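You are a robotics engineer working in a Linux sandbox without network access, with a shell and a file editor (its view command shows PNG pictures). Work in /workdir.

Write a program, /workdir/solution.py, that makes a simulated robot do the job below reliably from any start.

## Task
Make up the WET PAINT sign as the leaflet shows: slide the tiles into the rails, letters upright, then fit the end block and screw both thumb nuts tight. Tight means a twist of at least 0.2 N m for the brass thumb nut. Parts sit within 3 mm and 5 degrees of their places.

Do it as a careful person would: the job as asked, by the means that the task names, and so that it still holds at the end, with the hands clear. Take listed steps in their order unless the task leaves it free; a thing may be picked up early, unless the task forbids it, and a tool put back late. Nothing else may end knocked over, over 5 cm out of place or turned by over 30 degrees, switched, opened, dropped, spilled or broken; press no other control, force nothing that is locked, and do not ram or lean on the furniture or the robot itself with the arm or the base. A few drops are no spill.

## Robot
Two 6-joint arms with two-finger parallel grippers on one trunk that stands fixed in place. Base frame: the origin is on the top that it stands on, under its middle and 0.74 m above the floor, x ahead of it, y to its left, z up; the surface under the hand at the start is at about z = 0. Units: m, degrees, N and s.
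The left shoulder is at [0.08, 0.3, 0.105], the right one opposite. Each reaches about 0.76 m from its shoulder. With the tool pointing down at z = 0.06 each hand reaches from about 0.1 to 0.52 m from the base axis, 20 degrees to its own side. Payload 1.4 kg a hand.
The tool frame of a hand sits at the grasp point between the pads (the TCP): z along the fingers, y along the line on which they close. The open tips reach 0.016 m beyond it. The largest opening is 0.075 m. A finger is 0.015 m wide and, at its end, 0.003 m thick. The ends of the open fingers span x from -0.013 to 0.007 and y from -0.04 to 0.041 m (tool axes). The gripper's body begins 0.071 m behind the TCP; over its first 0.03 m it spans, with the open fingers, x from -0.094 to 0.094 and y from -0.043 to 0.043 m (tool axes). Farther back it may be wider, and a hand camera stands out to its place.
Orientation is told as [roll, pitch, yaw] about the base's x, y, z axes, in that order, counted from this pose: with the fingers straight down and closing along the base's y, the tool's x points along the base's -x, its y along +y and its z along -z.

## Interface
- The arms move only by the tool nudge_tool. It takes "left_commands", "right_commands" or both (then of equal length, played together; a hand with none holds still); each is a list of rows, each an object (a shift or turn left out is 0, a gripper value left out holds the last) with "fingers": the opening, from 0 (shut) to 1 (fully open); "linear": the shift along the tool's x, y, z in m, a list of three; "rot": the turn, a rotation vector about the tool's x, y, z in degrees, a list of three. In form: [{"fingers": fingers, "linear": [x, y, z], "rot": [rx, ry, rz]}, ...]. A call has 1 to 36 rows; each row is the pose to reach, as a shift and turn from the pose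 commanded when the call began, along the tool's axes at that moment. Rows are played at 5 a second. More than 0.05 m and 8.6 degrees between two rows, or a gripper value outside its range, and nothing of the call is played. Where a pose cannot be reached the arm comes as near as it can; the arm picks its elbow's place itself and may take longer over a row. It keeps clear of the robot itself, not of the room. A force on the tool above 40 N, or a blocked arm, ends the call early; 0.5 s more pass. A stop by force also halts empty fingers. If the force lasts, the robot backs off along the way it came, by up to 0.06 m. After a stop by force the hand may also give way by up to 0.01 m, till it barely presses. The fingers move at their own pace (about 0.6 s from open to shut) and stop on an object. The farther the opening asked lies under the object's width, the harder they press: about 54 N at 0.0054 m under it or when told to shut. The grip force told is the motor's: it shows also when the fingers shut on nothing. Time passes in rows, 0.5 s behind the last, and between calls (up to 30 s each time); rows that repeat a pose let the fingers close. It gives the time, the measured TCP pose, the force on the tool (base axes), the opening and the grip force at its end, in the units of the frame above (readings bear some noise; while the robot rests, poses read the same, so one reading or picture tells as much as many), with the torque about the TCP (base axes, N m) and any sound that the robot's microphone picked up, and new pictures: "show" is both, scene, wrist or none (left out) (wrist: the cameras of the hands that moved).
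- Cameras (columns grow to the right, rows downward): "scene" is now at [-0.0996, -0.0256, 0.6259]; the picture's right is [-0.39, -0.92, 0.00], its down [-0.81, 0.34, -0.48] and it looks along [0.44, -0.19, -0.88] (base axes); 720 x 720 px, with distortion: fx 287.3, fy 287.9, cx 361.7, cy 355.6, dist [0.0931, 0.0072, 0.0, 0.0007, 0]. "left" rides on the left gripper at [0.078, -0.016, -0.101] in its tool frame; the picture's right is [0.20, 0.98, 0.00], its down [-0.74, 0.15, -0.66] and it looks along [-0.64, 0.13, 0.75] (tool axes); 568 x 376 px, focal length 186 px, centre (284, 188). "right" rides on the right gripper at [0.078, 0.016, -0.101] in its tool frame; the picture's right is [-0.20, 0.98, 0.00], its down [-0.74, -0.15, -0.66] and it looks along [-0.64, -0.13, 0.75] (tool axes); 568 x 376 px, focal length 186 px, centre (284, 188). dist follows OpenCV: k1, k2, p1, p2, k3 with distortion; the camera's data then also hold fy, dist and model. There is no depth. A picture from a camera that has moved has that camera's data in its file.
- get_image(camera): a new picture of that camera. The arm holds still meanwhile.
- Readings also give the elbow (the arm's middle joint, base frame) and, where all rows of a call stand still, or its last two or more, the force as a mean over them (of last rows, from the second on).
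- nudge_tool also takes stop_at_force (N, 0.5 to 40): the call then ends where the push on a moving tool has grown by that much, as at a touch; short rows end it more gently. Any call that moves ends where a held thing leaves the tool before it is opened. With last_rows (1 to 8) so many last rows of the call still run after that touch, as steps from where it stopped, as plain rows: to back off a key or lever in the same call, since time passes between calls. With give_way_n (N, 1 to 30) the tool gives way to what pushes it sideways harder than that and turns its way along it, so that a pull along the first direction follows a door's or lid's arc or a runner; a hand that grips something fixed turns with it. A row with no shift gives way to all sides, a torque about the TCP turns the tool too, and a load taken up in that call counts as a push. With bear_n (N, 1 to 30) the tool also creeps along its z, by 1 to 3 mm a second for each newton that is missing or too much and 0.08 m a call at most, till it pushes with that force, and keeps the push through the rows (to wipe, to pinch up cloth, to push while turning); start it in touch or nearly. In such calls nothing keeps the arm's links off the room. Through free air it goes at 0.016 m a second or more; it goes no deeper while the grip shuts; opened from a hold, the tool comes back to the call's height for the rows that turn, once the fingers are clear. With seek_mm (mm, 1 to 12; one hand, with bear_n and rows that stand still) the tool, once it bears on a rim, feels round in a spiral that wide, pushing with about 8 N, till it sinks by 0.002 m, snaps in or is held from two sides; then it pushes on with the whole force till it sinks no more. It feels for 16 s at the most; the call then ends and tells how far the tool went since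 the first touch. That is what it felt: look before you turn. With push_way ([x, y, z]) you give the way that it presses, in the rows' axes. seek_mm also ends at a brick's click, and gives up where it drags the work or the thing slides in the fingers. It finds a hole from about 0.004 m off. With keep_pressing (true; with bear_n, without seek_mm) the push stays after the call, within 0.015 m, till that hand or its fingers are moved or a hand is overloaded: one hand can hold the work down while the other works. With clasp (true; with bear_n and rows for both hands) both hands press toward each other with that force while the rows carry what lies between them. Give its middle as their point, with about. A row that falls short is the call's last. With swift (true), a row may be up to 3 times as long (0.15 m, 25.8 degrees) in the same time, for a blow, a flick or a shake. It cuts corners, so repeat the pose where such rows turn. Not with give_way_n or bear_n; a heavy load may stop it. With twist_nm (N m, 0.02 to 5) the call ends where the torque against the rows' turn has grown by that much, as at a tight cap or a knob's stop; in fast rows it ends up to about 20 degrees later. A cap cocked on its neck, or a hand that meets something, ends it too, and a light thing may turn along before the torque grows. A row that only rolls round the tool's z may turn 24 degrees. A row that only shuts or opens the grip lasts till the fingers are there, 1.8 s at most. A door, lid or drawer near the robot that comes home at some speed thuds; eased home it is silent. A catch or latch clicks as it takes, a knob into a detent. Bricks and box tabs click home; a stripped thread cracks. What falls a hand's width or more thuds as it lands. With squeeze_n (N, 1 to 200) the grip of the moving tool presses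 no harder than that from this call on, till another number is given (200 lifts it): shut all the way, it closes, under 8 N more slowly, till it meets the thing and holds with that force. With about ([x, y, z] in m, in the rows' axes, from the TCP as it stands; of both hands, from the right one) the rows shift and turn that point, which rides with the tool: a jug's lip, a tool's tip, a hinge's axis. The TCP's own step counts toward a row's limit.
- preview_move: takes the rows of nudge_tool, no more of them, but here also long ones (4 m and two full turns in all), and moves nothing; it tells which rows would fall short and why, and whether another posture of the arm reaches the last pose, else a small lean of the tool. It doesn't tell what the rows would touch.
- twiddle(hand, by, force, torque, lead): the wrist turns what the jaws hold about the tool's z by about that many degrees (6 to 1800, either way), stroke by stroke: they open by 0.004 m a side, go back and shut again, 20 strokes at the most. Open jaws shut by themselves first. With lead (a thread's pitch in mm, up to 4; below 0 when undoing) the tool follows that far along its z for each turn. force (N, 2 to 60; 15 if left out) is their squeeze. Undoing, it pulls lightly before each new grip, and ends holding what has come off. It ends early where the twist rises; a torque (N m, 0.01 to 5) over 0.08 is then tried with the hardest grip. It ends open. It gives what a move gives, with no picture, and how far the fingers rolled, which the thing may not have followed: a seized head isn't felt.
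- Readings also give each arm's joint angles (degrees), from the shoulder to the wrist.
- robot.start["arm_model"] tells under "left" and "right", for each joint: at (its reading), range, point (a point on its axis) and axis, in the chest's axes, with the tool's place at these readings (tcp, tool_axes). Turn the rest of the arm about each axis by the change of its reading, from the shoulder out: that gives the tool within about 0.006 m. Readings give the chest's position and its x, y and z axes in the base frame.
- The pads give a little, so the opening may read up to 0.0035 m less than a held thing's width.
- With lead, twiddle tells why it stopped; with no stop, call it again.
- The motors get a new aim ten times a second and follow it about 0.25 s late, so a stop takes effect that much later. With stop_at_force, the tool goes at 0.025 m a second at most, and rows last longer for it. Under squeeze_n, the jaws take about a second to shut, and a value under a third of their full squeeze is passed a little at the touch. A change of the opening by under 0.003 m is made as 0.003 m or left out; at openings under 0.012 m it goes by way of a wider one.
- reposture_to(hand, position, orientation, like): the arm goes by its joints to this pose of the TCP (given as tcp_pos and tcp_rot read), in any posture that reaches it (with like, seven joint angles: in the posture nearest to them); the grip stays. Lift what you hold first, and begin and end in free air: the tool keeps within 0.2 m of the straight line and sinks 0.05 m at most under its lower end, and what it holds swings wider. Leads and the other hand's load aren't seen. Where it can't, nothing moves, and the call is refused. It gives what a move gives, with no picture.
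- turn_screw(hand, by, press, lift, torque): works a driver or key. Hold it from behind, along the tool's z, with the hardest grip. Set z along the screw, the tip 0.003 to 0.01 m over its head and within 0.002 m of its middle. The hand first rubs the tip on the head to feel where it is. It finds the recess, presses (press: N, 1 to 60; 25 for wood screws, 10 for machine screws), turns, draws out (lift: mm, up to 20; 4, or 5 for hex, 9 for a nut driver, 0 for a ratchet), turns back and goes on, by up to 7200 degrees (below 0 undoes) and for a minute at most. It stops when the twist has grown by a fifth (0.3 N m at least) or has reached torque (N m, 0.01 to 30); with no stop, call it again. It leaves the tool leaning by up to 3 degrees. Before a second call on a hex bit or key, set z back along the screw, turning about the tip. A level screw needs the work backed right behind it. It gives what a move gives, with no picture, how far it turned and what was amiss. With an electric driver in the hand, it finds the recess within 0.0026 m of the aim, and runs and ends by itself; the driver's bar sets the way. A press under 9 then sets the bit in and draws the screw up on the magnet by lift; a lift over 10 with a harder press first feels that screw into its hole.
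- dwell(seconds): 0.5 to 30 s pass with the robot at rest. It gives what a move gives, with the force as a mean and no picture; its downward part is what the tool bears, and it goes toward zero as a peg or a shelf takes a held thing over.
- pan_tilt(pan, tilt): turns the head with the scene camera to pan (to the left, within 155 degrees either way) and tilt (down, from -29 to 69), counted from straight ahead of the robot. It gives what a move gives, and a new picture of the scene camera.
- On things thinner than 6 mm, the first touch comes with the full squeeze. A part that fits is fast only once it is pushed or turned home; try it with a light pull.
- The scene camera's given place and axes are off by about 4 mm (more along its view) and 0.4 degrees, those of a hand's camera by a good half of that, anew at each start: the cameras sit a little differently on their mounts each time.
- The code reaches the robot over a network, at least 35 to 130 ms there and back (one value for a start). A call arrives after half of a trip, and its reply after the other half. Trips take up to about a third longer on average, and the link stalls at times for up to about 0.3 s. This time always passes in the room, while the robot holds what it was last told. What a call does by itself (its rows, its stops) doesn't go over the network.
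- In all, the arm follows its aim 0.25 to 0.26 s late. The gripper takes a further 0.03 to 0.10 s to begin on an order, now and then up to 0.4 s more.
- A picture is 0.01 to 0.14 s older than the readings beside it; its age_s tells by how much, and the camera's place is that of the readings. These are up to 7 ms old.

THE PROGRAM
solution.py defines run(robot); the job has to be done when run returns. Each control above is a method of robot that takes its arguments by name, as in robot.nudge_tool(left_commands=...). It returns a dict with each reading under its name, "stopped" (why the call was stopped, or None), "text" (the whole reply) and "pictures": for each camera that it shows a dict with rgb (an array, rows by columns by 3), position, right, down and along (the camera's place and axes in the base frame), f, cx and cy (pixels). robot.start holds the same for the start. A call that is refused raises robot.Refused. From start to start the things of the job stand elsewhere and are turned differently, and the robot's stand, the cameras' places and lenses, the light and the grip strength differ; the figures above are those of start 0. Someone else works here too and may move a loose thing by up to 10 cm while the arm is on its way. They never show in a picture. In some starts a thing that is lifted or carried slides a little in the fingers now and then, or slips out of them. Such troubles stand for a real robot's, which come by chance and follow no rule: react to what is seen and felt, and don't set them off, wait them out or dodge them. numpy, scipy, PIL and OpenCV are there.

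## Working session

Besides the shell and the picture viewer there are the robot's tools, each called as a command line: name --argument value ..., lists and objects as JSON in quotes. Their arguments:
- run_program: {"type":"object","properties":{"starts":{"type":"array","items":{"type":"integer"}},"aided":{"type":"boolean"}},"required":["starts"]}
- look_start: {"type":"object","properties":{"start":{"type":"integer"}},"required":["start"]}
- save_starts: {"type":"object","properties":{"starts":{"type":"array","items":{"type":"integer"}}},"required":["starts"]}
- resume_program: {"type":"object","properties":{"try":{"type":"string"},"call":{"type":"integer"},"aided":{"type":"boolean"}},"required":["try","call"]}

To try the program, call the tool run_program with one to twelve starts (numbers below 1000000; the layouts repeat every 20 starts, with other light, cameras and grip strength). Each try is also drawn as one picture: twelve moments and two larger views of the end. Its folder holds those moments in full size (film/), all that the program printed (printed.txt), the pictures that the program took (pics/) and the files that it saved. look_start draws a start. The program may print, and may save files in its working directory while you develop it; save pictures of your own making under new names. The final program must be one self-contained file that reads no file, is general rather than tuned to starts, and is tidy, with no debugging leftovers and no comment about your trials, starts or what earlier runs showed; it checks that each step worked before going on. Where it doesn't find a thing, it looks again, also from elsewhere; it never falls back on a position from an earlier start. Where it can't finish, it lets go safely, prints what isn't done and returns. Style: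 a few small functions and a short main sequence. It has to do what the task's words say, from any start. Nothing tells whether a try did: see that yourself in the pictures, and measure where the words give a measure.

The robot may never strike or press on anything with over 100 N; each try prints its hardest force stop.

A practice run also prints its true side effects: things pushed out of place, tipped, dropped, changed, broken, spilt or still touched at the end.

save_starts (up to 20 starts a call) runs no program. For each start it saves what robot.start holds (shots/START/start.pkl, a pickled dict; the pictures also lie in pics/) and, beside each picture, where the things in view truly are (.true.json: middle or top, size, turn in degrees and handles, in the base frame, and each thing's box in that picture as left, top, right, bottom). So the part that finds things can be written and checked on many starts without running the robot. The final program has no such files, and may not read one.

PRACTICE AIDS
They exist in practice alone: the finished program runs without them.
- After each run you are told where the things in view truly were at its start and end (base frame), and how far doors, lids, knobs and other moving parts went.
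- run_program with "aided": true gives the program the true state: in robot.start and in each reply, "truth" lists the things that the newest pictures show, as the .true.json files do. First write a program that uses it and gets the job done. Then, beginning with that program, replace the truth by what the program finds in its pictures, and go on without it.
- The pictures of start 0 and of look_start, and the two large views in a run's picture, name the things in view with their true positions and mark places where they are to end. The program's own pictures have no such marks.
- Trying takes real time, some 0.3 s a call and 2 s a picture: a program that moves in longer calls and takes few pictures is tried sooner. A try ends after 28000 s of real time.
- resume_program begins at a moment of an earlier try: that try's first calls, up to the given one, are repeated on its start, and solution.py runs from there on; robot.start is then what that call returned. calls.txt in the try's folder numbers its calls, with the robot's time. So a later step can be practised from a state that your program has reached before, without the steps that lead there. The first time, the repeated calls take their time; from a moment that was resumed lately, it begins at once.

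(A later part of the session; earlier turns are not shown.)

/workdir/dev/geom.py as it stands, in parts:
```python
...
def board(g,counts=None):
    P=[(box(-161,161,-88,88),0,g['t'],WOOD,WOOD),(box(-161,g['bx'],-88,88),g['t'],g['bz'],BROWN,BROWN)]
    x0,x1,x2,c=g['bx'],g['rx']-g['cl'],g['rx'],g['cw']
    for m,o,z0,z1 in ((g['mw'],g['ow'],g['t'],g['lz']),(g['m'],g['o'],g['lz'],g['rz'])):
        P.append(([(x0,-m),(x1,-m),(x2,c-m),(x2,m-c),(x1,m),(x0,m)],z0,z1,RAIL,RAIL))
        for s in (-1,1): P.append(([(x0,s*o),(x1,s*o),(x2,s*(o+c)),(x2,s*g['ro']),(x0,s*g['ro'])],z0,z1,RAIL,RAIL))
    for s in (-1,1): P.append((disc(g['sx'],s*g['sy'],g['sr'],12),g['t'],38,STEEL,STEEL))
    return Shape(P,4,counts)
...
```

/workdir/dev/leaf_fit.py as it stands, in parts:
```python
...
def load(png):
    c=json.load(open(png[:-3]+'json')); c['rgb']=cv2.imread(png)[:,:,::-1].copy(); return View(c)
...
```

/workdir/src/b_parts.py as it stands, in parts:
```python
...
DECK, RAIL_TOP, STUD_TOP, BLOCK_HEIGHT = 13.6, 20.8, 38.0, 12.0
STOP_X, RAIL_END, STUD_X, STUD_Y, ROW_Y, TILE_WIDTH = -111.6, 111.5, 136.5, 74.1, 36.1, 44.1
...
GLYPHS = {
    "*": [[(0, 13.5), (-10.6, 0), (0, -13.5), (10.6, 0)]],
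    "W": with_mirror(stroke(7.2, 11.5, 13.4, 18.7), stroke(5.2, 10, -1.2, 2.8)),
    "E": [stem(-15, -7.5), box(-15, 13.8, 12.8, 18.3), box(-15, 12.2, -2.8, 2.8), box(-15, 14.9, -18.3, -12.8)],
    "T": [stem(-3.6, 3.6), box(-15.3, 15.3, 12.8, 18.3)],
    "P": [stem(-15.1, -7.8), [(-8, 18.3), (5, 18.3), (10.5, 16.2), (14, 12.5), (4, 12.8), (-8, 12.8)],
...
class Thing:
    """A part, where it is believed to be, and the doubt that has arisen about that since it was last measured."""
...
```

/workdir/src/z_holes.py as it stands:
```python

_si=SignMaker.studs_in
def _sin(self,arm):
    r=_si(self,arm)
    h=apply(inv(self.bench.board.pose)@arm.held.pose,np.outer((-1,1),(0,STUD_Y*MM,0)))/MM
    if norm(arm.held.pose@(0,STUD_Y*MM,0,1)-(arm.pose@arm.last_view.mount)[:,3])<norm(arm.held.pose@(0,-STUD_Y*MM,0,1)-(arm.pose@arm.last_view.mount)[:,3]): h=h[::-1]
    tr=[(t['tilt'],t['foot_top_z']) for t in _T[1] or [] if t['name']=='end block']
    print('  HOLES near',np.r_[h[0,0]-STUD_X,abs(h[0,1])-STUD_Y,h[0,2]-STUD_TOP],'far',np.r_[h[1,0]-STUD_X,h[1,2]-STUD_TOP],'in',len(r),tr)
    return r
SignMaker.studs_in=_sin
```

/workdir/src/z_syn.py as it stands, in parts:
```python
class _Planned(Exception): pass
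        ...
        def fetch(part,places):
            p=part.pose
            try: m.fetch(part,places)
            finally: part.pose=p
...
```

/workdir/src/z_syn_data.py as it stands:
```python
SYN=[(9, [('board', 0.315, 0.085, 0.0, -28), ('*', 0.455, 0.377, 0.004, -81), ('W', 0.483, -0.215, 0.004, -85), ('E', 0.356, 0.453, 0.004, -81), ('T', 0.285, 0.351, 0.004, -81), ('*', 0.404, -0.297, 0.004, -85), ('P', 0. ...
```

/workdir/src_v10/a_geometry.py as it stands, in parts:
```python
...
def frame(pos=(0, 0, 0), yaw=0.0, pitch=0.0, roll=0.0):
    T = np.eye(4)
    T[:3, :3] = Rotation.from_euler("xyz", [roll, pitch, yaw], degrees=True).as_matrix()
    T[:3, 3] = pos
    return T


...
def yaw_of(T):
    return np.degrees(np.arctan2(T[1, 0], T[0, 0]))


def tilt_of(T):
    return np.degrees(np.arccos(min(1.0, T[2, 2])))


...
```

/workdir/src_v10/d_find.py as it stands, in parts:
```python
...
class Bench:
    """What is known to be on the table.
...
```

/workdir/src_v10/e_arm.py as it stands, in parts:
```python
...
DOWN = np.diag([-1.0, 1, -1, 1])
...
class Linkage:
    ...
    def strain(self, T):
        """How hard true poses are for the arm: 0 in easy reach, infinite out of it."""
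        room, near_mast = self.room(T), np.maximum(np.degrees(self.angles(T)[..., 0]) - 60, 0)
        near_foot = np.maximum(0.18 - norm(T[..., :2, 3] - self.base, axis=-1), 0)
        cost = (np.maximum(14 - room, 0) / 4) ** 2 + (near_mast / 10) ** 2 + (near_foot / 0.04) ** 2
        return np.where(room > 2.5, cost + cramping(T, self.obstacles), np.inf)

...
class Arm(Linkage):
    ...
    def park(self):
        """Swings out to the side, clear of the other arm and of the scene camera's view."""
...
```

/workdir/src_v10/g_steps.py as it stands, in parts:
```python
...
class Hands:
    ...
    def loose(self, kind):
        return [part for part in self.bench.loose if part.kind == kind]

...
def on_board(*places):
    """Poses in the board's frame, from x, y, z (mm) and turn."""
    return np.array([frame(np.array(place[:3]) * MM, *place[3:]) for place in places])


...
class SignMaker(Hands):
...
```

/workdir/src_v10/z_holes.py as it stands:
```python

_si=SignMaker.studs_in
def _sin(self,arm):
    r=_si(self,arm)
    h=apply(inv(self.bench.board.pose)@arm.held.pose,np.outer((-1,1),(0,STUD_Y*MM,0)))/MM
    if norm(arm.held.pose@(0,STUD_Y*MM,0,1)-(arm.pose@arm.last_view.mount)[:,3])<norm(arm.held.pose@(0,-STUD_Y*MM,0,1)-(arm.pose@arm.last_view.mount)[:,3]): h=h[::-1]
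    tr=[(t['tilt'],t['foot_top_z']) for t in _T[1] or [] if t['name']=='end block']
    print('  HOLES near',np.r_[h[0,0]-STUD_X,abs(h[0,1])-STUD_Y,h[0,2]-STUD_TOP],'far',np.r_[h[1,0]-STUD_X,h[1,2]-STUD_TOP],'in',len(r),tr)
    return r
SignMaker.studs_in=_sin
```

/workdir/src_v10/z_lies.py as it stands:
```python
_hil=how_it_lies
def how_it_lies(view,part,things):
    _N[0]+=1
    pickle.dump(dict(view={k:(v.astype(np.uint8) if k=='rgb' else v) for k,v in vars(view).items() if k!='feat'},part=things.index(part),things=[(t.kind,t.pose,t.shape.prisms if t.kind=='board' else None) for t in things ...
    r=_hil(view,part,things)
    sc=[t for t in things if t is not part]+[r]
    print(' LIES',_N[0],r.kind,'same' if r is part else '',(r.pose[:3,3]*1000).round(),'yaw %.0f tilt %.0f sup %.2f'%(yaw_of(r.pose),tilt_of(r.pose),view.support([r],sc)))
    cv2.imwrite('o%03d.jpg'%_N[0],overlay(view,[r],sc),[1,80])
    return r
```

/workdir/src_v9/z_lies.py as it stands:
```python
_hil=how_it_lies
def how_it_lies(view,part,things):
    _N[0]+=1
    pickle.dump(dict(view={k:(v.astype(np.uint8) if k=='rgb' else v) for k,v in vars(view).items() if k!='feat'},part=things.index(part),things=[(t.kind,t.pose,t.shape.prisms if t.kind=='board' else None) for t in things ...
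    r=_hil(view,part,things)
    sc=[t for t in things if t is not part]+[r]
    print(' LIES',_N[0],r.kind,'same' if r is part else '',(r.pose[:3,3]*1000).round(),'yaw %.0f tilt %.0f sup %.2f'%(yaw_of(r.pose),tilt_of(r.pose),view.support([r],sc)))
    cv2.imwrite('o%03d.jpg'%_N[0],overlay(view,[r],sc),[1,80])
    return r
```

```bash
cd /workdir && cut -c1-200 runs/073_start0/out.txt
```

```text
0 L9 [315.  85.] -28 E:l0 push:ok A:r8 push:ok B:r16 N:r0>l8 S:l8/198 N:r8 S:r8/198 10s
1 L10 [276.   1.] -11 E:l8 push:ok A:r0 push:ok B:r8 N:l8 S:l8/198 N:r0 S:r0/198 8s
2 L16 [239. 128.] -132 E:l0 push:ok A:r8 push:ok B:r8 N:r0 S:r8/198 N:r0 S:l8/198 10s
3 L9 [307. 160.] -14 E:l0 push:ok A:r0>l0 push:ok B:r0>l0 N:l0 S:l0/198 N:l0 S:l8/198 13s
4 L9 [266. 143.] 44 E:l0>l0 push:ok A:r0>l0 push:ok B:r0>l0 N:l16 S:l0/198 N:l0 S:l0/198 13s
5 L15 [358. -74.] -103 E:l0>r0 push:ok A:r0 push:ok B:r0 N:r0 S:r0/198 N:r0 S:r0/198 11s
6 L6 [ 344. -110.] 115 E:l0 push:ok A:r8>l0 push:ok B:r8 N:r0 S:r0/198 N:r8 S:l0/198 7s
7 L9 [308. 149.] -14 E:l0 push:ok A:r0>l0 push:ok B:r0>l0 N:l16 S:l0/198 N:l8 S:l8/198 13s
8 L1 [ 297. -185.] -79 E:l0>r0 push:ok A:r0 push:ok B:r0 N:r0 S:r0/198 N:r0 S:r0/198 8s
9 L9 [303. 131.] -6 E:l0 push:ok A:r0>l0 push:ok B:r0>l0 N:l16 S:l0/198 N:l8 S:l8/198 13s
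10 L9 [298. 142.] 97 E:l0>l0 push:ok A:r0>l0 push:ok B:r0>l0 N:r0>l0 S:l8/198 N:l0 S:l0/198 15s
11 L18 [275. -50.] 170 E:l0 push:ok A:r0>r0 push:ok B:r0 N:r0 S:r8/198 N:r0 S:l8/198 9s
12 L2 [ 342. -133.] -178 E:l0>r0 push:ok A:r0>r0 push:ok B:r0 N:r0 S:r0/198 N:r0 S:r0/198 9s
13 L14 [ 333. -164.] -101 E:l0>r0 push:ok A:r8 push:ok B:r8 N:r0 S:r0/198 N:r0 S:r0/198 7s
14 L5 [ 322. -164.] 31 E:l0>r0 push:ok A:r8 push:ok B:r8 N:r0 S:r8/198 N:r8 S:r8/198 7s
15 L9 [286. 105.] -21 E:l0 push:ok A:r8 push:ok B:r16 N:r0>l0 S:l0/198 N:r8 S:r8/198 9s
16 L19 [254. -23.] -103 E:l0>r0 push:ok A:r0 push:ok B:r0 N:r0 S:r0/198 N:r0 S:r8/198 7s
17 L5 [ 312. -122.] -93 E:l0>r0 push:ok A:r8 push:ok B:r8 N:r0 S:r0/198 N:r0 S:r0/198 7s
18 L2 [ 344. -115.] 125 E:l0 push:ok A:r0>l0 push:ok B:r0 N:r0 S:r8/198 N:r8 S:l0/198 7s
19 L16 [259.  71.] 20 E:l0>l0 push:ok A:r0>l0 push:ok B:r0>l0 N:r0>l0 S:l0/198 N:l0 S:l8/198 14s
20 L6 [323. -90.] 1 E:l0>r8 push:ok A:r8 push:ok B:r8 N:r16 S:r16/120 N:r0 S:r8/198 9s
21 L0 [ 296. -176.] 39 E:l0>r0 push:ok A:r8 push:ok B:r8 N:r8[61] S:r0/198 N:r0 S:r0/198 15s
22 L7 [279.   8.] -49 E:l0>r0 push:ok A:r0 push:ok B:r0 N:r8 S:r8/198 N:r0 S:r0/198 7s
23 L5 [ 328. -199.] -95 E:l0>r0 push:ok A:r16 push:ok B:r16 N:r0 S:r0/198 N:r0 S:r0/198 8s
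24 L2 [ 381. -134.] 102 E:l8 push:ok A:r0>l8 push:ok B:r0 N:r0 S:r0/198 N:r8>l8[77] S:l8/198 22s
25 L15 [346. -41.] -92 E:l0>r0 push:ok A:r0 push:ok B:r0 N:r0 S:r0/198 N:r0 S:r0/198 7s
26 L5 [ 312. -186.] 25 E:l0>r0 push:ok A:r16 push:ok B:r16 N:r0 S:r0/198 N:r0 S:r0/198 9s
27 L11 [ 322. -175.] -96 E:l0>r0 push:ok A:r0 push:ok B:r0 N:r0 S:r0/198 N:r0 S:r0/198 7s
28 L3 [273.  32.] -111 E:l8 push:ok A:r0 push:ok B:r0 N:FAIL(no hand reac)[545] S:r0/198 N:FAIL(no hand reac)[559] S:r8/198 227s
29 L12 [ 373. -187.] -107 E:l0>r0 push:ok A:r0 push:ok B:r0 N:r0 S:r0/198 N:r8[59] S:r0/198 17s
30 L10 [256.  47.] -50 E:l0 push:ok A:r0 push:ok B:r0 N:r8 S:r8/198 N:r0 S:r0/198 6s
31 L3 [295.  46.] -164 E:l0 push:ok A:r0>l0 push:ok B:r0 N:r0 S:r8/198 N:r24>l0[429] S:l8/198 94s
32 L1 [ 322. -217.] -25 E:l0>r0 push:ok A:r8 push:ok B:r8 N:r0 S:r8/198 N:r0 S:r0/198 7s
33 L14 [ 318. -213.] -102 E:l0>r0 push:ok A:r8 push:ok B:r8 N:r0 S:r0/198 N:r0 S:r8/198 8s
34 L11 [ 305. -155.] -58 E:l0>r0 push:ok A:r0 push:ok B:r0 N:r0 S:r0/198 N:r0 S:r0/198 7s
35 L16 [233. 113.] 3 E:l8 push:ok A:r0>l0 push:ok B:r0>l0 N:r0>l0 S:l0/198 N:l0 S:l0/198 13s
36 L1 [ 296. -218.] 111 E:l0 push:ok A:r0>r0 push:ok B:r0 N:r0 S:r8/198 N:r0 S:r0/198 8s
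37 L17 [298. -51.] 159 E:l0 push:ok A:r0>r0 push:ok B:r0 N:r0 S:r8/198 N:r0 S:l0/198 9s
38 L15 [349. -34.] -54 E:l0>r8 push:ok A:r0 push:ok B:r0 N:r8 S:r8/198 N:r0 S:r0/198 9s
39 L15 [364. -76.] -95 E:l0>r0 push:ok A:r8 push:ok B:r8 N:r0 S:r0/198 N:r0 S:r0/198 11s
40 L19 [248. -27.] -90 E:l0>r0 push:ok A:r0 push:ok B:r0 N:r0 S:r0/198 N:r0 S:r0/198 7s
41 L1 [ 272. -216.] 99 E:l0 push:ok A:r0>r0 push:ok B:r0 N:r0 S:r8/198 N:r0 S:r0/198 8s
42 L5 [ 342. -173.] -116 E:l0>r0 push:ok A:r16 push:ok B:r16 N:r0 S:r0/198 N:r0 S:r8/198 10s
43 L3 [288.  54.] -149 E:l0 push:ok A:r0>l0 push:ok B:r0 N:r0 S:r0/198 N:FAIL(no hand reac)[550] S:l8/198 115s
44 L10 [274. -28.] 118 E:l0 push:ok A:r0>l0 push:ok B:r0 N:r0 S:l8/198 N:r0>l0 S:l0/198 12s
45 L6 [336. -86.] -83 E:l0>r0 push:ok A:r8 push:ok B:r8 N:r0 S:r0/198 N:r0 S:r0/198 7s
46 L16 [266.  86.] -53 E:l0 push:ok A:r0 push:ok B:r0 N:r8 S:l8/198 N:r0 S:r0/198 6s
47 L19 [279. -46.] -14 E:l8 push:ok A:r0 push:ok B:r0 N:r8 S:r8/198 N:r0 S:r0/198 8s
48 L10 [268.  82.] -109 E:l0 push:ok A:r0 push:ok B:r0 N:r0 S:r0/198 N:r0 S:r8/198 5s
49 L12 [ 342. -242.] -115 E:l0>r0 push:ok A:r8 push:ok B:r8 N:r0 S:r0/198 N:r0 S:r8/198 9s
50 L9 [304. 108.] -72 E:l0 push:ok A:r0 push:ok B:r0 N:r8 S:l8/198 N:r0 S:r0/198 5s
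51 L1 [ 298. -210.] 134 E:l8 push:ok A:r8>r0 push:ok B:r8 N:r0 S:r8/198 N:r0 S:r0/198 11s
52 L16 [268.  78.] -64 E:l0 push:ok A:r0 push:ok B:r0 N:r8 S:r8/198 N:r0 S:r0/198 5s
53 L19 [278. -48.] -22 E:l8 push:ok A:r0 push:ok B:r0 N:r8 S:r8/198 N:r0 S:r0/198 6s
54 L10 [231.  14.] 82 E:l0>l0 push:ok A:r8 push:ok B:r8 N:l8 S:l0/198 N:r8>l0 S:l0/198 12s
55 L8 [242. -87.] -178 E:l0 push:ok A:r0>r0 push:ok B:r0 N:r0 S:r8/80[86] N:r8 S:r16/160 59s
56 L17 [257. -54.] 12 E:l0>l8 push:ok A:r0 push:ok B:r0 N:l32[83] S:l0/198 N:r0 S:r0/198 22s
57 L15 [351. -83.] -87 E:l0>r0 push:ok A:r0 push:ok B:r0 N:r0 S:r0/198 N:r0 S:r0/198 12s
58 L3 [290.  88.] -38 E:l0 push:ok A:r0 push:ok B:r8 N:l8 S:l8/198 N:r0 S:r0/198 6s
59 L2 [ 341. -129.] -102 E:l0>r0 push:ok A:r0 push:ok B:r0 N:r0 S:r0/198 N:r0 S:r0/198 6s
END t=2357 calls 4643 real 1058
```

```bash
cd /workdir && python3 - <<'EOF'
import numpy as np
exec(open('src/z_syn_data.py').read())
for n in (28,43,31,21,24,29,56,55,58):
    print(n,SYN[n][0],[(t[1],t[2],round(np.hypot(t[1]-.06,t[2]+.3),3),round(np.degrees(np.arctan2(t[2]+.3,t[1]-.06)))) for t in SYN[n][1] if t[0]=='nut'])
import pickle
s=pickle.load(open('shots/3/start.pkl','rb'))
for k,v in s['arm_model']['right'].items(): print(k,v)
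EOF
grep -h "^ S1 " runs/07[12]*/out.txt | grep -o "nut\[[^]]*\]" | sort -u | tr '\n' ' '; grep -B1 -A14 "plan nut \[  67" runs/072_start743/out.txt | cut -c1-170
```

```text
28 3 [(0.06, -0.2, np.float64(0.1), 90)]
43 3 [(0.241, -0.137, np.float64(0.244), 42), (0.057, -0.192, np.float64(0.108), 92)]
31 3 [(0.257, -0.135, np.float64(0.257), 40), (0.073, -0.19, np.float64(0.111), 83)]
21 0 [(0.106, -0.423, np.float64(0.131), -69), (0.257, -0.526, np.float64(0.3), -49)]
24 2 [(0.284, -0.343, np.float64(0.228), -11), (0.158, -0.294, np.float64(0.098), 4)]
29 12 [(0.287, -0.451, np.float64(0.273), -34), (0.105, -0.411, np.float64(0.12), -68)]
56 17 [(0.139, -0.24, np.float64(0.099), 37), (0.209, -0.224, np.float64(0.167), 27)]
55 8 [(0.193, -0.384, np.float64(0.157), -32), (0.212, -0.455, np.float64(0.217), -46)]
58 3 [(0.255, -0.086, np.float64(0.29), 48), (0.071, -0.141, np.float64(0.159), 86)]
at [0.34, 26.7, 0.0, 71.63, 83.43, 89.79, 0.58]
range [[-148.0, 173.0], [-88.0, 118.0], [0.0, 0.0], [2.0, 175.0], [-88.0, 88.0], [2.0, 178.0], [-118.0, 118.0]]
point [[0.06, -0.3, -0.0409], [0.08, -0.2999, 0.0], [0.08, -0.2999, 0.0], [0.1986, -0.2991, 0.2359], [0.4497, -0.2976, 0.2598], [0.487, -0.2974, 0.1846], [0.4464, -0.2975, 0.1505]]
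axis [[0.0, 0.0, 1.0], [-0.006, 1.0, 0.0], [0.0, 0.0, 0.0], [-0.006, 1.0, 0.0], [-0.006, 1.0, 0.0], [-0.9995, -0.006, 0.0306], [-0.0306, 0.0035, -0.9995]]
slides [False, False, False, False, False, False, False]
tcp [0.3984, -0.2969, 0.0209]
tool_axes [[-0.9995, 0.0042, 0.0307], [0.0043, 1.0, 0.0034], [-0.0306, 0.0035, -0.9995]]
nut[115, -129, 0] nut[137, -308, 0] nut[146, -245, 0] nut[150, -344, 0] nut[153, -166, 0] nut[161, -246, 0] nut[163, -386, 0] nut[169, -385, 0] nut[192, -251, 0] nut[194, -238, 0] nut[194, -239, 0] nut[206, -225, 0] nut[209, -396, 4] nut[216, -228, 0] nut[220, -453, 4] nut[222, -393, 4] nut[222, -461, 4] nut[227, -466, 4] nut[230, -313, 0] nut[234, -382, 4] nut[237, -326, 0] nut[244, -273, 0] nut[252, -121, 0] nut[254, -220, 0] nut[255, -314, 4] nut[259, -228, 4] nut[260, -558, 4] nut[262, -187, 4] nut[262, -356, 0] nut[268, -415, 4] nut[289, -483, 4] nut[290, -433, 4] nut[296, -502, 4] nut[298, -496, 4] nut[302, -359, 0] nut[69, -175, 0] nut[99, -106, 0] == a thumb nut t=1093 call [617]
 plan nut [  67. -176.    0.] right turn -120 lean 8 op 75 relay [ 260. -100.] -150 calls 254
 L99 c874 r [-1.1  0.5 -0.5  0.   0.2  0. ] >nut:0.59
 L100 c876 r [ 0.4 -0.2  0.1  0.  -0.1 -0.1] >nut:0.70
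 L101 c885 r [ 0.4  0.8  0.3  0.1 -0.1  0.2]  held [-0. -0. -0. -0.  0. -0.] 0.58
 plan nut [260. -99.   0.] left turn 150 lean 0 op 42 1 calls 8
 L102 c900 l [-0.3  0.6  0.   0.1  0.1  0.1] >nut:0.68
 L103 c902 l [ 0.4 -0.1 -0.1  0.   0.  -0. ] >nut:0.71
   settle left [-0.2  1.9 -0.2  0.3  0.2 -0.1] 4
 L104 c916 l [-0.4 -1.3  0.3 -0.4  0.2  0.1] >board:0.89 held [-0.3  3.  -0.   0.  -0.   0. ] 0.88 @[136.5 -75.4  49.4  30.2] @[136.5 -75.4  49.4  30.2]
 L105 c918 l [-0.1 -0.   0.1 -0.   0.1 -0. ] >board:0.87 held [ 0.2  0.  -0.   0.  -0.   0. ] 1.00 @[136.5 -75.4  41.7  30.1] @[136.5 -75.4  41.7  30.1]
 L106 c920 l [-0.1  0.3 -0.   0.1 -0.  -0. ] >board:0.86 held [ 0.1 -0.4 -0.   0.  -0.   0. ] 0.94 @[136.4 -73.6  39.4  30.1] @[136.4 -73.6  39.4  30.1]
 L107 c927 l [ 0.1  0.3  0.5  0.1 -0.2 -0. ]  held [ 1.4 -2.  -0.  -0.  -0.  -0. ] 0.64 @[136.9 -75.2  32.9 -39.6] @[136.9 -75.2  32.9 -39.6]
 strokes left lean 8 [180. -18.]
 L108 c934 l [-0.  -0.7 -0.7 -0.2  0.2 -0. ] >board:0.78 @[136.8 -74.2  32.2   0.1]
   stroke twist 0.07
```

View /workdir/runs/072_start743/film.png

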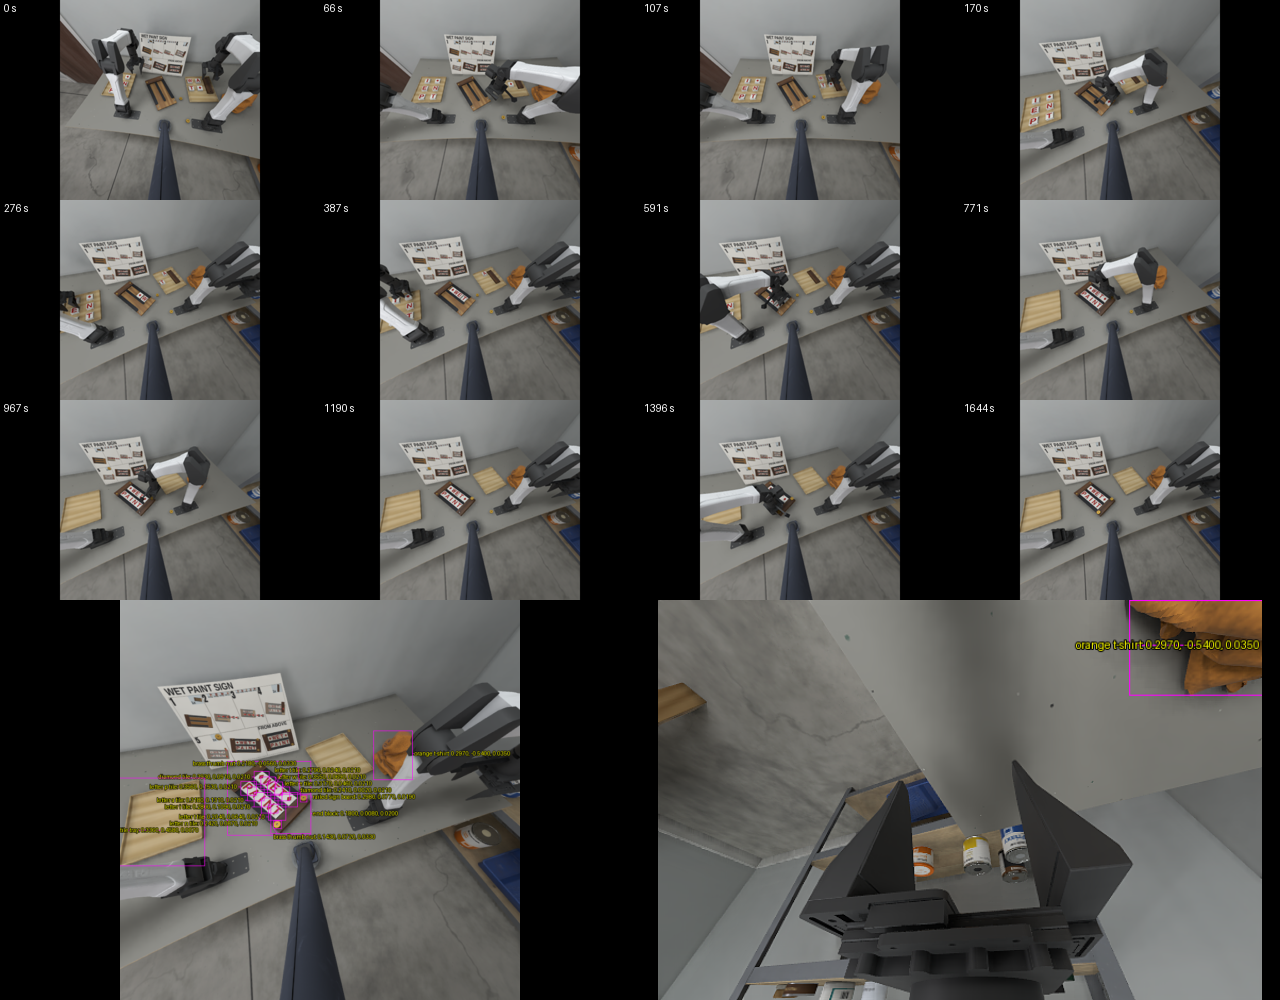

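```bash
cd /workdir && cat > src/z_syn2.py <<'EOF'

def _run(robot):
    m = SignMaker(robot)
    for a in m.arms: a.park()
    note=[]
    m.pick=lambda arm,part,grip,op: (setattr(arm,'held',part),note.append('%s%.0f/%.0f(%.1f)'%(arm.hand[0],yaw_of(grip@DOWN),tilt_of(grip@DOWN),arm.strain(part.pose@grip))))
    def sd(arm,spot): arm.held.pose=spot; arm.held=None; note.append('>%s %.0f '%((spot[:2,3]*1000).round(),yaw_of(spot)))
    m.set_down=sd
    globals()['plan_move']=_pm
    for n,(s,lay) in enumerate(SYN):
        b=m.bench=Bench(); res=[]
        for k,x,y,z,yaw in lay:
            t=Thing(k,frame((x,y,z),yaw))
            if k=='board': b.board=t
            elif k not in GLYPHS: (b.trays if k=='tray' else b.loose).append(t)
        part=m.loose('block')[0]; p=part.pose
        for turns in ((0,180),(0,)):
            note.clear(); part.pose=p
            try:
                arm,grip,place=m.fetch(part,np.array([on_board(*[(STUD_X, 0, z, turn) for z in (STUD_TOP, STUD_TOP + 5, DECK + 3)]) for turn in turns]))
                note.append(' %.0f (%.1f)'%(yaw_of(place[0]),arm.strain(b.board.pose@place@grip).max()))
            except Trouble as e: note.append('FAIL')
            res.append('%-60s'%''.join(note))
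        print('L%2d'%s,*res,flush=True)
EOF
python3 - <<'EOF'
src=open('dev/mk_syn.py').read().split('rng=')[0]
exec(src)
open('/workdir/src/z_syn_data.py','w').write('\nSYN=%r\n'%list(enumerate(L)))
EOF
./mk.sh z_debug.py z_syn_data.py z_syn2.py
```

```text
1800 solution.py
```

run_program --starts '[0]' --aided true

```text
start 0: the program ran to its end; ended at 20 s after 14 calls; force stops 0; side effects: none; picture: runs/074_start0/film.png
truly, at the start (base frame, m): railed sign board middle [0.305, -0.224, 0.019], turned 41.0 degrees; diamond tile middle [0.434, 0.081, 0.011], turned -88.0 degrees; letter w tile middle [0.465, -0.526, 0.011], turned -97.0 degrees; letter e tile middle [0.345, 0.169, 0.011], turned -88.0 degrees; letter t tile middle [0.262, 0.076, 0.011], turned -88.0 degrees; diamond tile middle [0.371, -0.59, 0.011], turned -97.0 degrees; letter p tile middle [0.259, 0.166, 0.011], turned -88.0 degrees; letter a tile middle [0.457, -0.6, 0.011], turned -97.0 degrees; letter i tile middle [0.431, 0.171, 0.011], turned -88.0 degrees; letter n tile middle [0.348, 0.079, 0.011], turned -88.0 degrees; letter t tile middle [0.38, -0.516, 0.011], turned -97.0 degrees; end block middle [0.392, -0.67, 0.01], turned -97.0 degrees; brass thumb nut middle [0.106, -0.461, 0.007], turned -152.0 degrees; brass thumb nut middle [0.257, -0.564, 0.011], turned -47.0 degrees; tile tray middle [0.346, 0.124, 0.007], turned -88.0 degrees; end block tray middle [0.371, -0.593, 0.007], turned -97.0 degrees
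truly, at the end (base frame, m): railed sign board middle [0.305, -0.224, 0.019], turned 41.0 degrees; diamond tile middle [0.434, 0.081, 0.011], turned -88.0 degrees; letter w tile middle [0.465, -0.526, 0.011], turned -97.0 degrees; letter e tile middle [0.345, 0.169, 0.011], turned -88.0 degrees; letter t tile middle [0.262, 0.076, 0.011], turned -88.0 degrees; diamond tile middle [0.371, -0.59, 0.011], turned -97.0 degrees; letter p tile middle [0.259, 0.166, 0.011], turned -88.0 degrees; letter a tile middle [0.457, -0.6, 0.011], turned -97.0 degrees; letter i tile middle [0.431, 0.171, 0.011], turned -88.0 degrees; letter n tile middle [0.348, 0.079, 0.011], turned -88.0 degrees; letter t tile middle [0.38, -0.516, 0.011], turned -97.0 degrees; end block middle [0.392, -0.67, 0.01], turned -97.0 degrees; brass thumb nut middle [0.257, -0.564, 0.011], turned -47.0 degrees; end block tray middle [0.371, -0.593, 0.007], turned -97.0 degrees; orange t-shirt middle [0.297, -0.84, 0.035], its own corners (two of the hem, then the upper outer ends) [[0.216, -0.835, 0.002], [0.292, -0.817, 0.001], [0.313, -0.938, 0.001], [0.236, -0.767, 0.003]], the middle of its top edge [0.389, -0.893, 0.002], 17% lying open
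```

```bash
cd /workdir && cut -c1-200 runs/074_start0/out.txt
```

```text
Traceback (most recent call last):
ValueError: not enough values to unpack (expected 2, got 0)

During handling of the above exception, another exception occurred:

Traceback (most recent call last):
  File "solution.py", line 1758, in run
    try: _run(_Robot(robot))
         ~~~~^^^^^^^^^^^^^^^
  File "solution.py", line 1796, in _run
    arm,grip,place=m.fetch(part,np.array([on_board(*[(STUD_X, 0, z, turn) for z in (STUD_TOP, STUD_TOP + 5, DECK + 3)]) for turn in turns]))
                   ~~~~~~~^^^^^^^^^^^^^^^^^^^^^^^^^^^^^^^^^^^^^^^^^^^^^^^^^^^^^^^^^^^^^^^^^^^^^^^^^^^^^^^^^^^^^^^^^^^^^^^^^^^^^^^^^^^^^^^^^^
  File "solution.py", line 1292, in fetch
    arm, grip, opening, goal = plan_move(self.arms, self.bench.things, part, goals, self.setbacks)
                               ~~~~~~~~~^^^^^^^^^^^^^^^^^^^^^^^^^^^^^^^^^^^^^^^^^^^^^^^^^^^^^^^^^^
  File "solution.py", line 1157, in plan_move
    arm, site, grip = easiest(arms, costs, sites, grips, width, source, openings, (6 - setbacks) * MM)
                      ~~~~~~~^^^^^^^^^^^^^^^^^^^^^^^^^^^^^^^^^^^^^^^^^^^^^^^^^^^^^^^^^^^^^^^^^^^^^^^^^
  File "solution.py", line 1125, in easiest
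    if source is not None and not can(arms[a], source @ grips[grip], openings[grip]):
                                  ~~~^^^^^^^^^^^^^^^^^^^^^^^^^^^^^^^^^^^^^^^^^^^^^^^
  File "solution.py", line 1119, in can
    known[key] = arm.can(poses, opening, margin)
                 ~~~~~~~^^^^^^^^^^^^^^^^^^^^^^^^
  File "solution.py", line 955, in can
    self.fingers(opening)
    ~~~~~~~~~~~~^^^^^^^^^
  File "solution.py", line 924, in fingers
    self.play([self.aim], opening)
    ~~~~~~~~~^^^^^^^^^^^^^^^^^^^^^
  File "solution.py", line 858, in play
    self.take(reply)
    ~~~~~~~~~^^^^^^^
  File "solution.py", line 831, in take
    self.carry()
    ~~~~~~~~~~^^
  File "solution.py", line 836, in carry
    self.held.pose = self.pose @ inv(self.grip)
                                 ~~~^^^^^^^^^^^
numpy.linalg.LinAlgError: 0-dimensional array given. Array must be at least two-dimensional
END t=20 calls 14 real 6
```

```bash
cd /workdir && python3 - <<'EOF'
s=open('src/z_syn2.py').read()
s=s.replace("            res.append(","            for a in m.arms: a.held=None\n            res.append(")
open('src/z_syn2.py','w').write(s)
EOF
./mk.sh z_debug.py z_syn_data.py z_syn2.py
```

```text
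1801 solution.py
```

run_program --starts '[0]' --aided true

```text
start 0: the program ran to its end; ended at 114 s after 198 calls; force stops 0; side effects: none; picture: runs/075_start0/film.png
truly, at the start (base frame, m): railed sign board middle [0.305, -0.224, 0.019], turned 41.0 degrees; diamond tile middle [0.434, 0.081, 0.011], turned -88.0 degrees; letter w tile middle [0.465, -0.526, 0.011], turned -97.0 degrees; letter e tile middle [0.345, 0.169, 0.011], turned -88.0 degrees; letter t tile middle [0.262, 0.076, 0.011], turned -88.0 degrees; diamond tile middle [0.371, -0.59, 0.011], turned -97.0 degrees; letter p tile middle [0.259, 0.166, 0.011], turned -88.0 degrees; letter a tile middle [0.457, -0.6, 0.011], turned -97.0 degrees; letter i tile middle [0.431, 0.171, 0.011], turned -88.0 degrees; letter n tile middle [0.348, 0.079, 0.011], turned -88.0 degrees; letter t tile middle [0.38, -0.516, 0.011], turned -97.0 degrees; end block middle [0.392, -0.67, 0.01], turned -97.0 degrees; brass thumb nut middle [0.106, -0.461, 0.007], turned -152.0 degrees; brass thumb nut middle [0.257, -0.564, 0.011], turned -47.0 degrees; tile tray middle [0.346, 0.124, 0.007], turned -88.0 degrees; end block tray middle [0.371, -0.593, 0.007], turned -97.0 degrees
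truly, at the end (base frame, m): railed sign board middle [0.305, -0.224, 0.019], turned 41.0 degrees; diamond tile middle [0.434, 0.081, 0.011], turned -88.0 degrees; letter w tile middle [0.465, -0.526, 0.011], turned -97.0 degrees; letter e tile middle [0.345, 0.169, 0.011], turned -88.0 degrees; letter t tile middle [0.262, 0.076, 0.011], turned -88.0 degrees; diamond tile middle [0.371, -0.59, 0.011], turned -97.0 degrees; letter p tile middle [0.259, 0.166, 0.011], turned -88.0 degrees; letter a tile middle [0.457, -0.6, 0.011], turned -97.0 degrees; letter i tile middle [0.431, 0.171, 0.011], turned -88.0 degrees; letter n tile middle [0.348, 0.079, 0.011], turned -88.0 degrees; letter t tile middle [0.38, -0.516, 0.011], turned -97.0 degrees; end block middle [0.392, -0.67, 0.01], turned -97.0 degrees; brass thumb nut middle [0.257, -0.564, 0.011], turned -47.0 degrees; end block tray middle [0.371, -0.593, 0.007], turned -97.0 degrees; orange t-shirt middle [0.297, -0.84, 0.035], its own corners (two of the hem, then the upper outer ends) [[0.216, -0.835, 0.002], [0.292, -0.817, 0.001], [0.313, -0.938, 0.001], [0.236, -0.767, 0.003]], the middle of its top edge [0.389, -0.893, 0.002], 17% lying open
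```

```bash
cd /workdir && cut -c1-200 runs/075_start0/out.txt
```

```text
L 0 r90/16(0.0) 180 (0.0)                                        r90/16(0.0) 0 (0.7)                                         
L 1 r90/8(0.0) 180 (0.0)                                         FAIL                                                        
L 2 r90/0(0.0) 0 (0.0)                                           r90/0(0.0) 0 (0.0)                                          
L 3 r90/0(0.0) 180 (1.8)                                         r90/0(0.0)>[ 220. -140.] -60 l90/0(0.2) 0 (0.4)             
L 4 r90/8(0.0) 180 (3.5)                                         r90/0(0.0)>[240. -40.] 0 l-90/8(0.1) 0 (0.0)                
L 5 r90/8(0.0) 0 (0.0)                                           r90/8(0.0) 0 (0.0)                                          
L 6 r90/8(0.0) 0 (0.0)                                           r90/8(0.0) 0 (0.0)                                          
L 7 r90/0(0.0) 180 (4.1)                                         FAIL                                                        
L 8 r90/0(0.0) 180 (2.2)                                         FAIL                                                        
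L 9 r90/0(0.0)>[260. -60.] 60 l-90/0(0.0) 0 (0.0)                r90/0(0.0)>[260. -60.] 60 l-90/0(0.0) 0 (0.0)               
L10 r90/8(0.0) 0 (0.0)                                           r90/8(0.0) 0 (0.0)                                          
L11 r90/0(0.0) 0 (0.0)                                           r90/0(0.0) 0 (0.0)                                          
L12 r90/8(0.0) 0 (0.0)                                           r90/8(0.0) 0 (0.0)                                          
L13 r90/0(0.0) 0 (0.0)                                           r90/0(0.0) 0 (0.0)                                          
L14 r90/8(0.0) 0 (0.0)                                           r90/8(0.0) 0 (0.0)                                          
L15 r90/0(0.2) 0 (0.0)                                           r90/0(0.2) 0 (0.0)                                          
L16 r90/0(0.0)>[320. -60.] -60 l-90/0(0.0) 0 (0.0)               r90/0(0.0)>[320. -60.] -60 l-90/0(0.0) 0 (0.0)              
L17 r90/0(0.0) 180 (2.3)                                         r90/0(0.0)>[220. 100.] 90 r-90/0(0.1) 0 (2.3)               
L18 r90/0(0.0) 180 (0.5)                                         FAIL                                                        
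L19 r90/0(0.0) 0 (0.0)                                           r90/0(0.0) 0 (0.0)                                          
END t=114 calls 198 real 39
```

```bash
cd /workdir && ./mk.sh z_debug.py z_holes.py z_lies.py
```

```text
1793 solution.py
```

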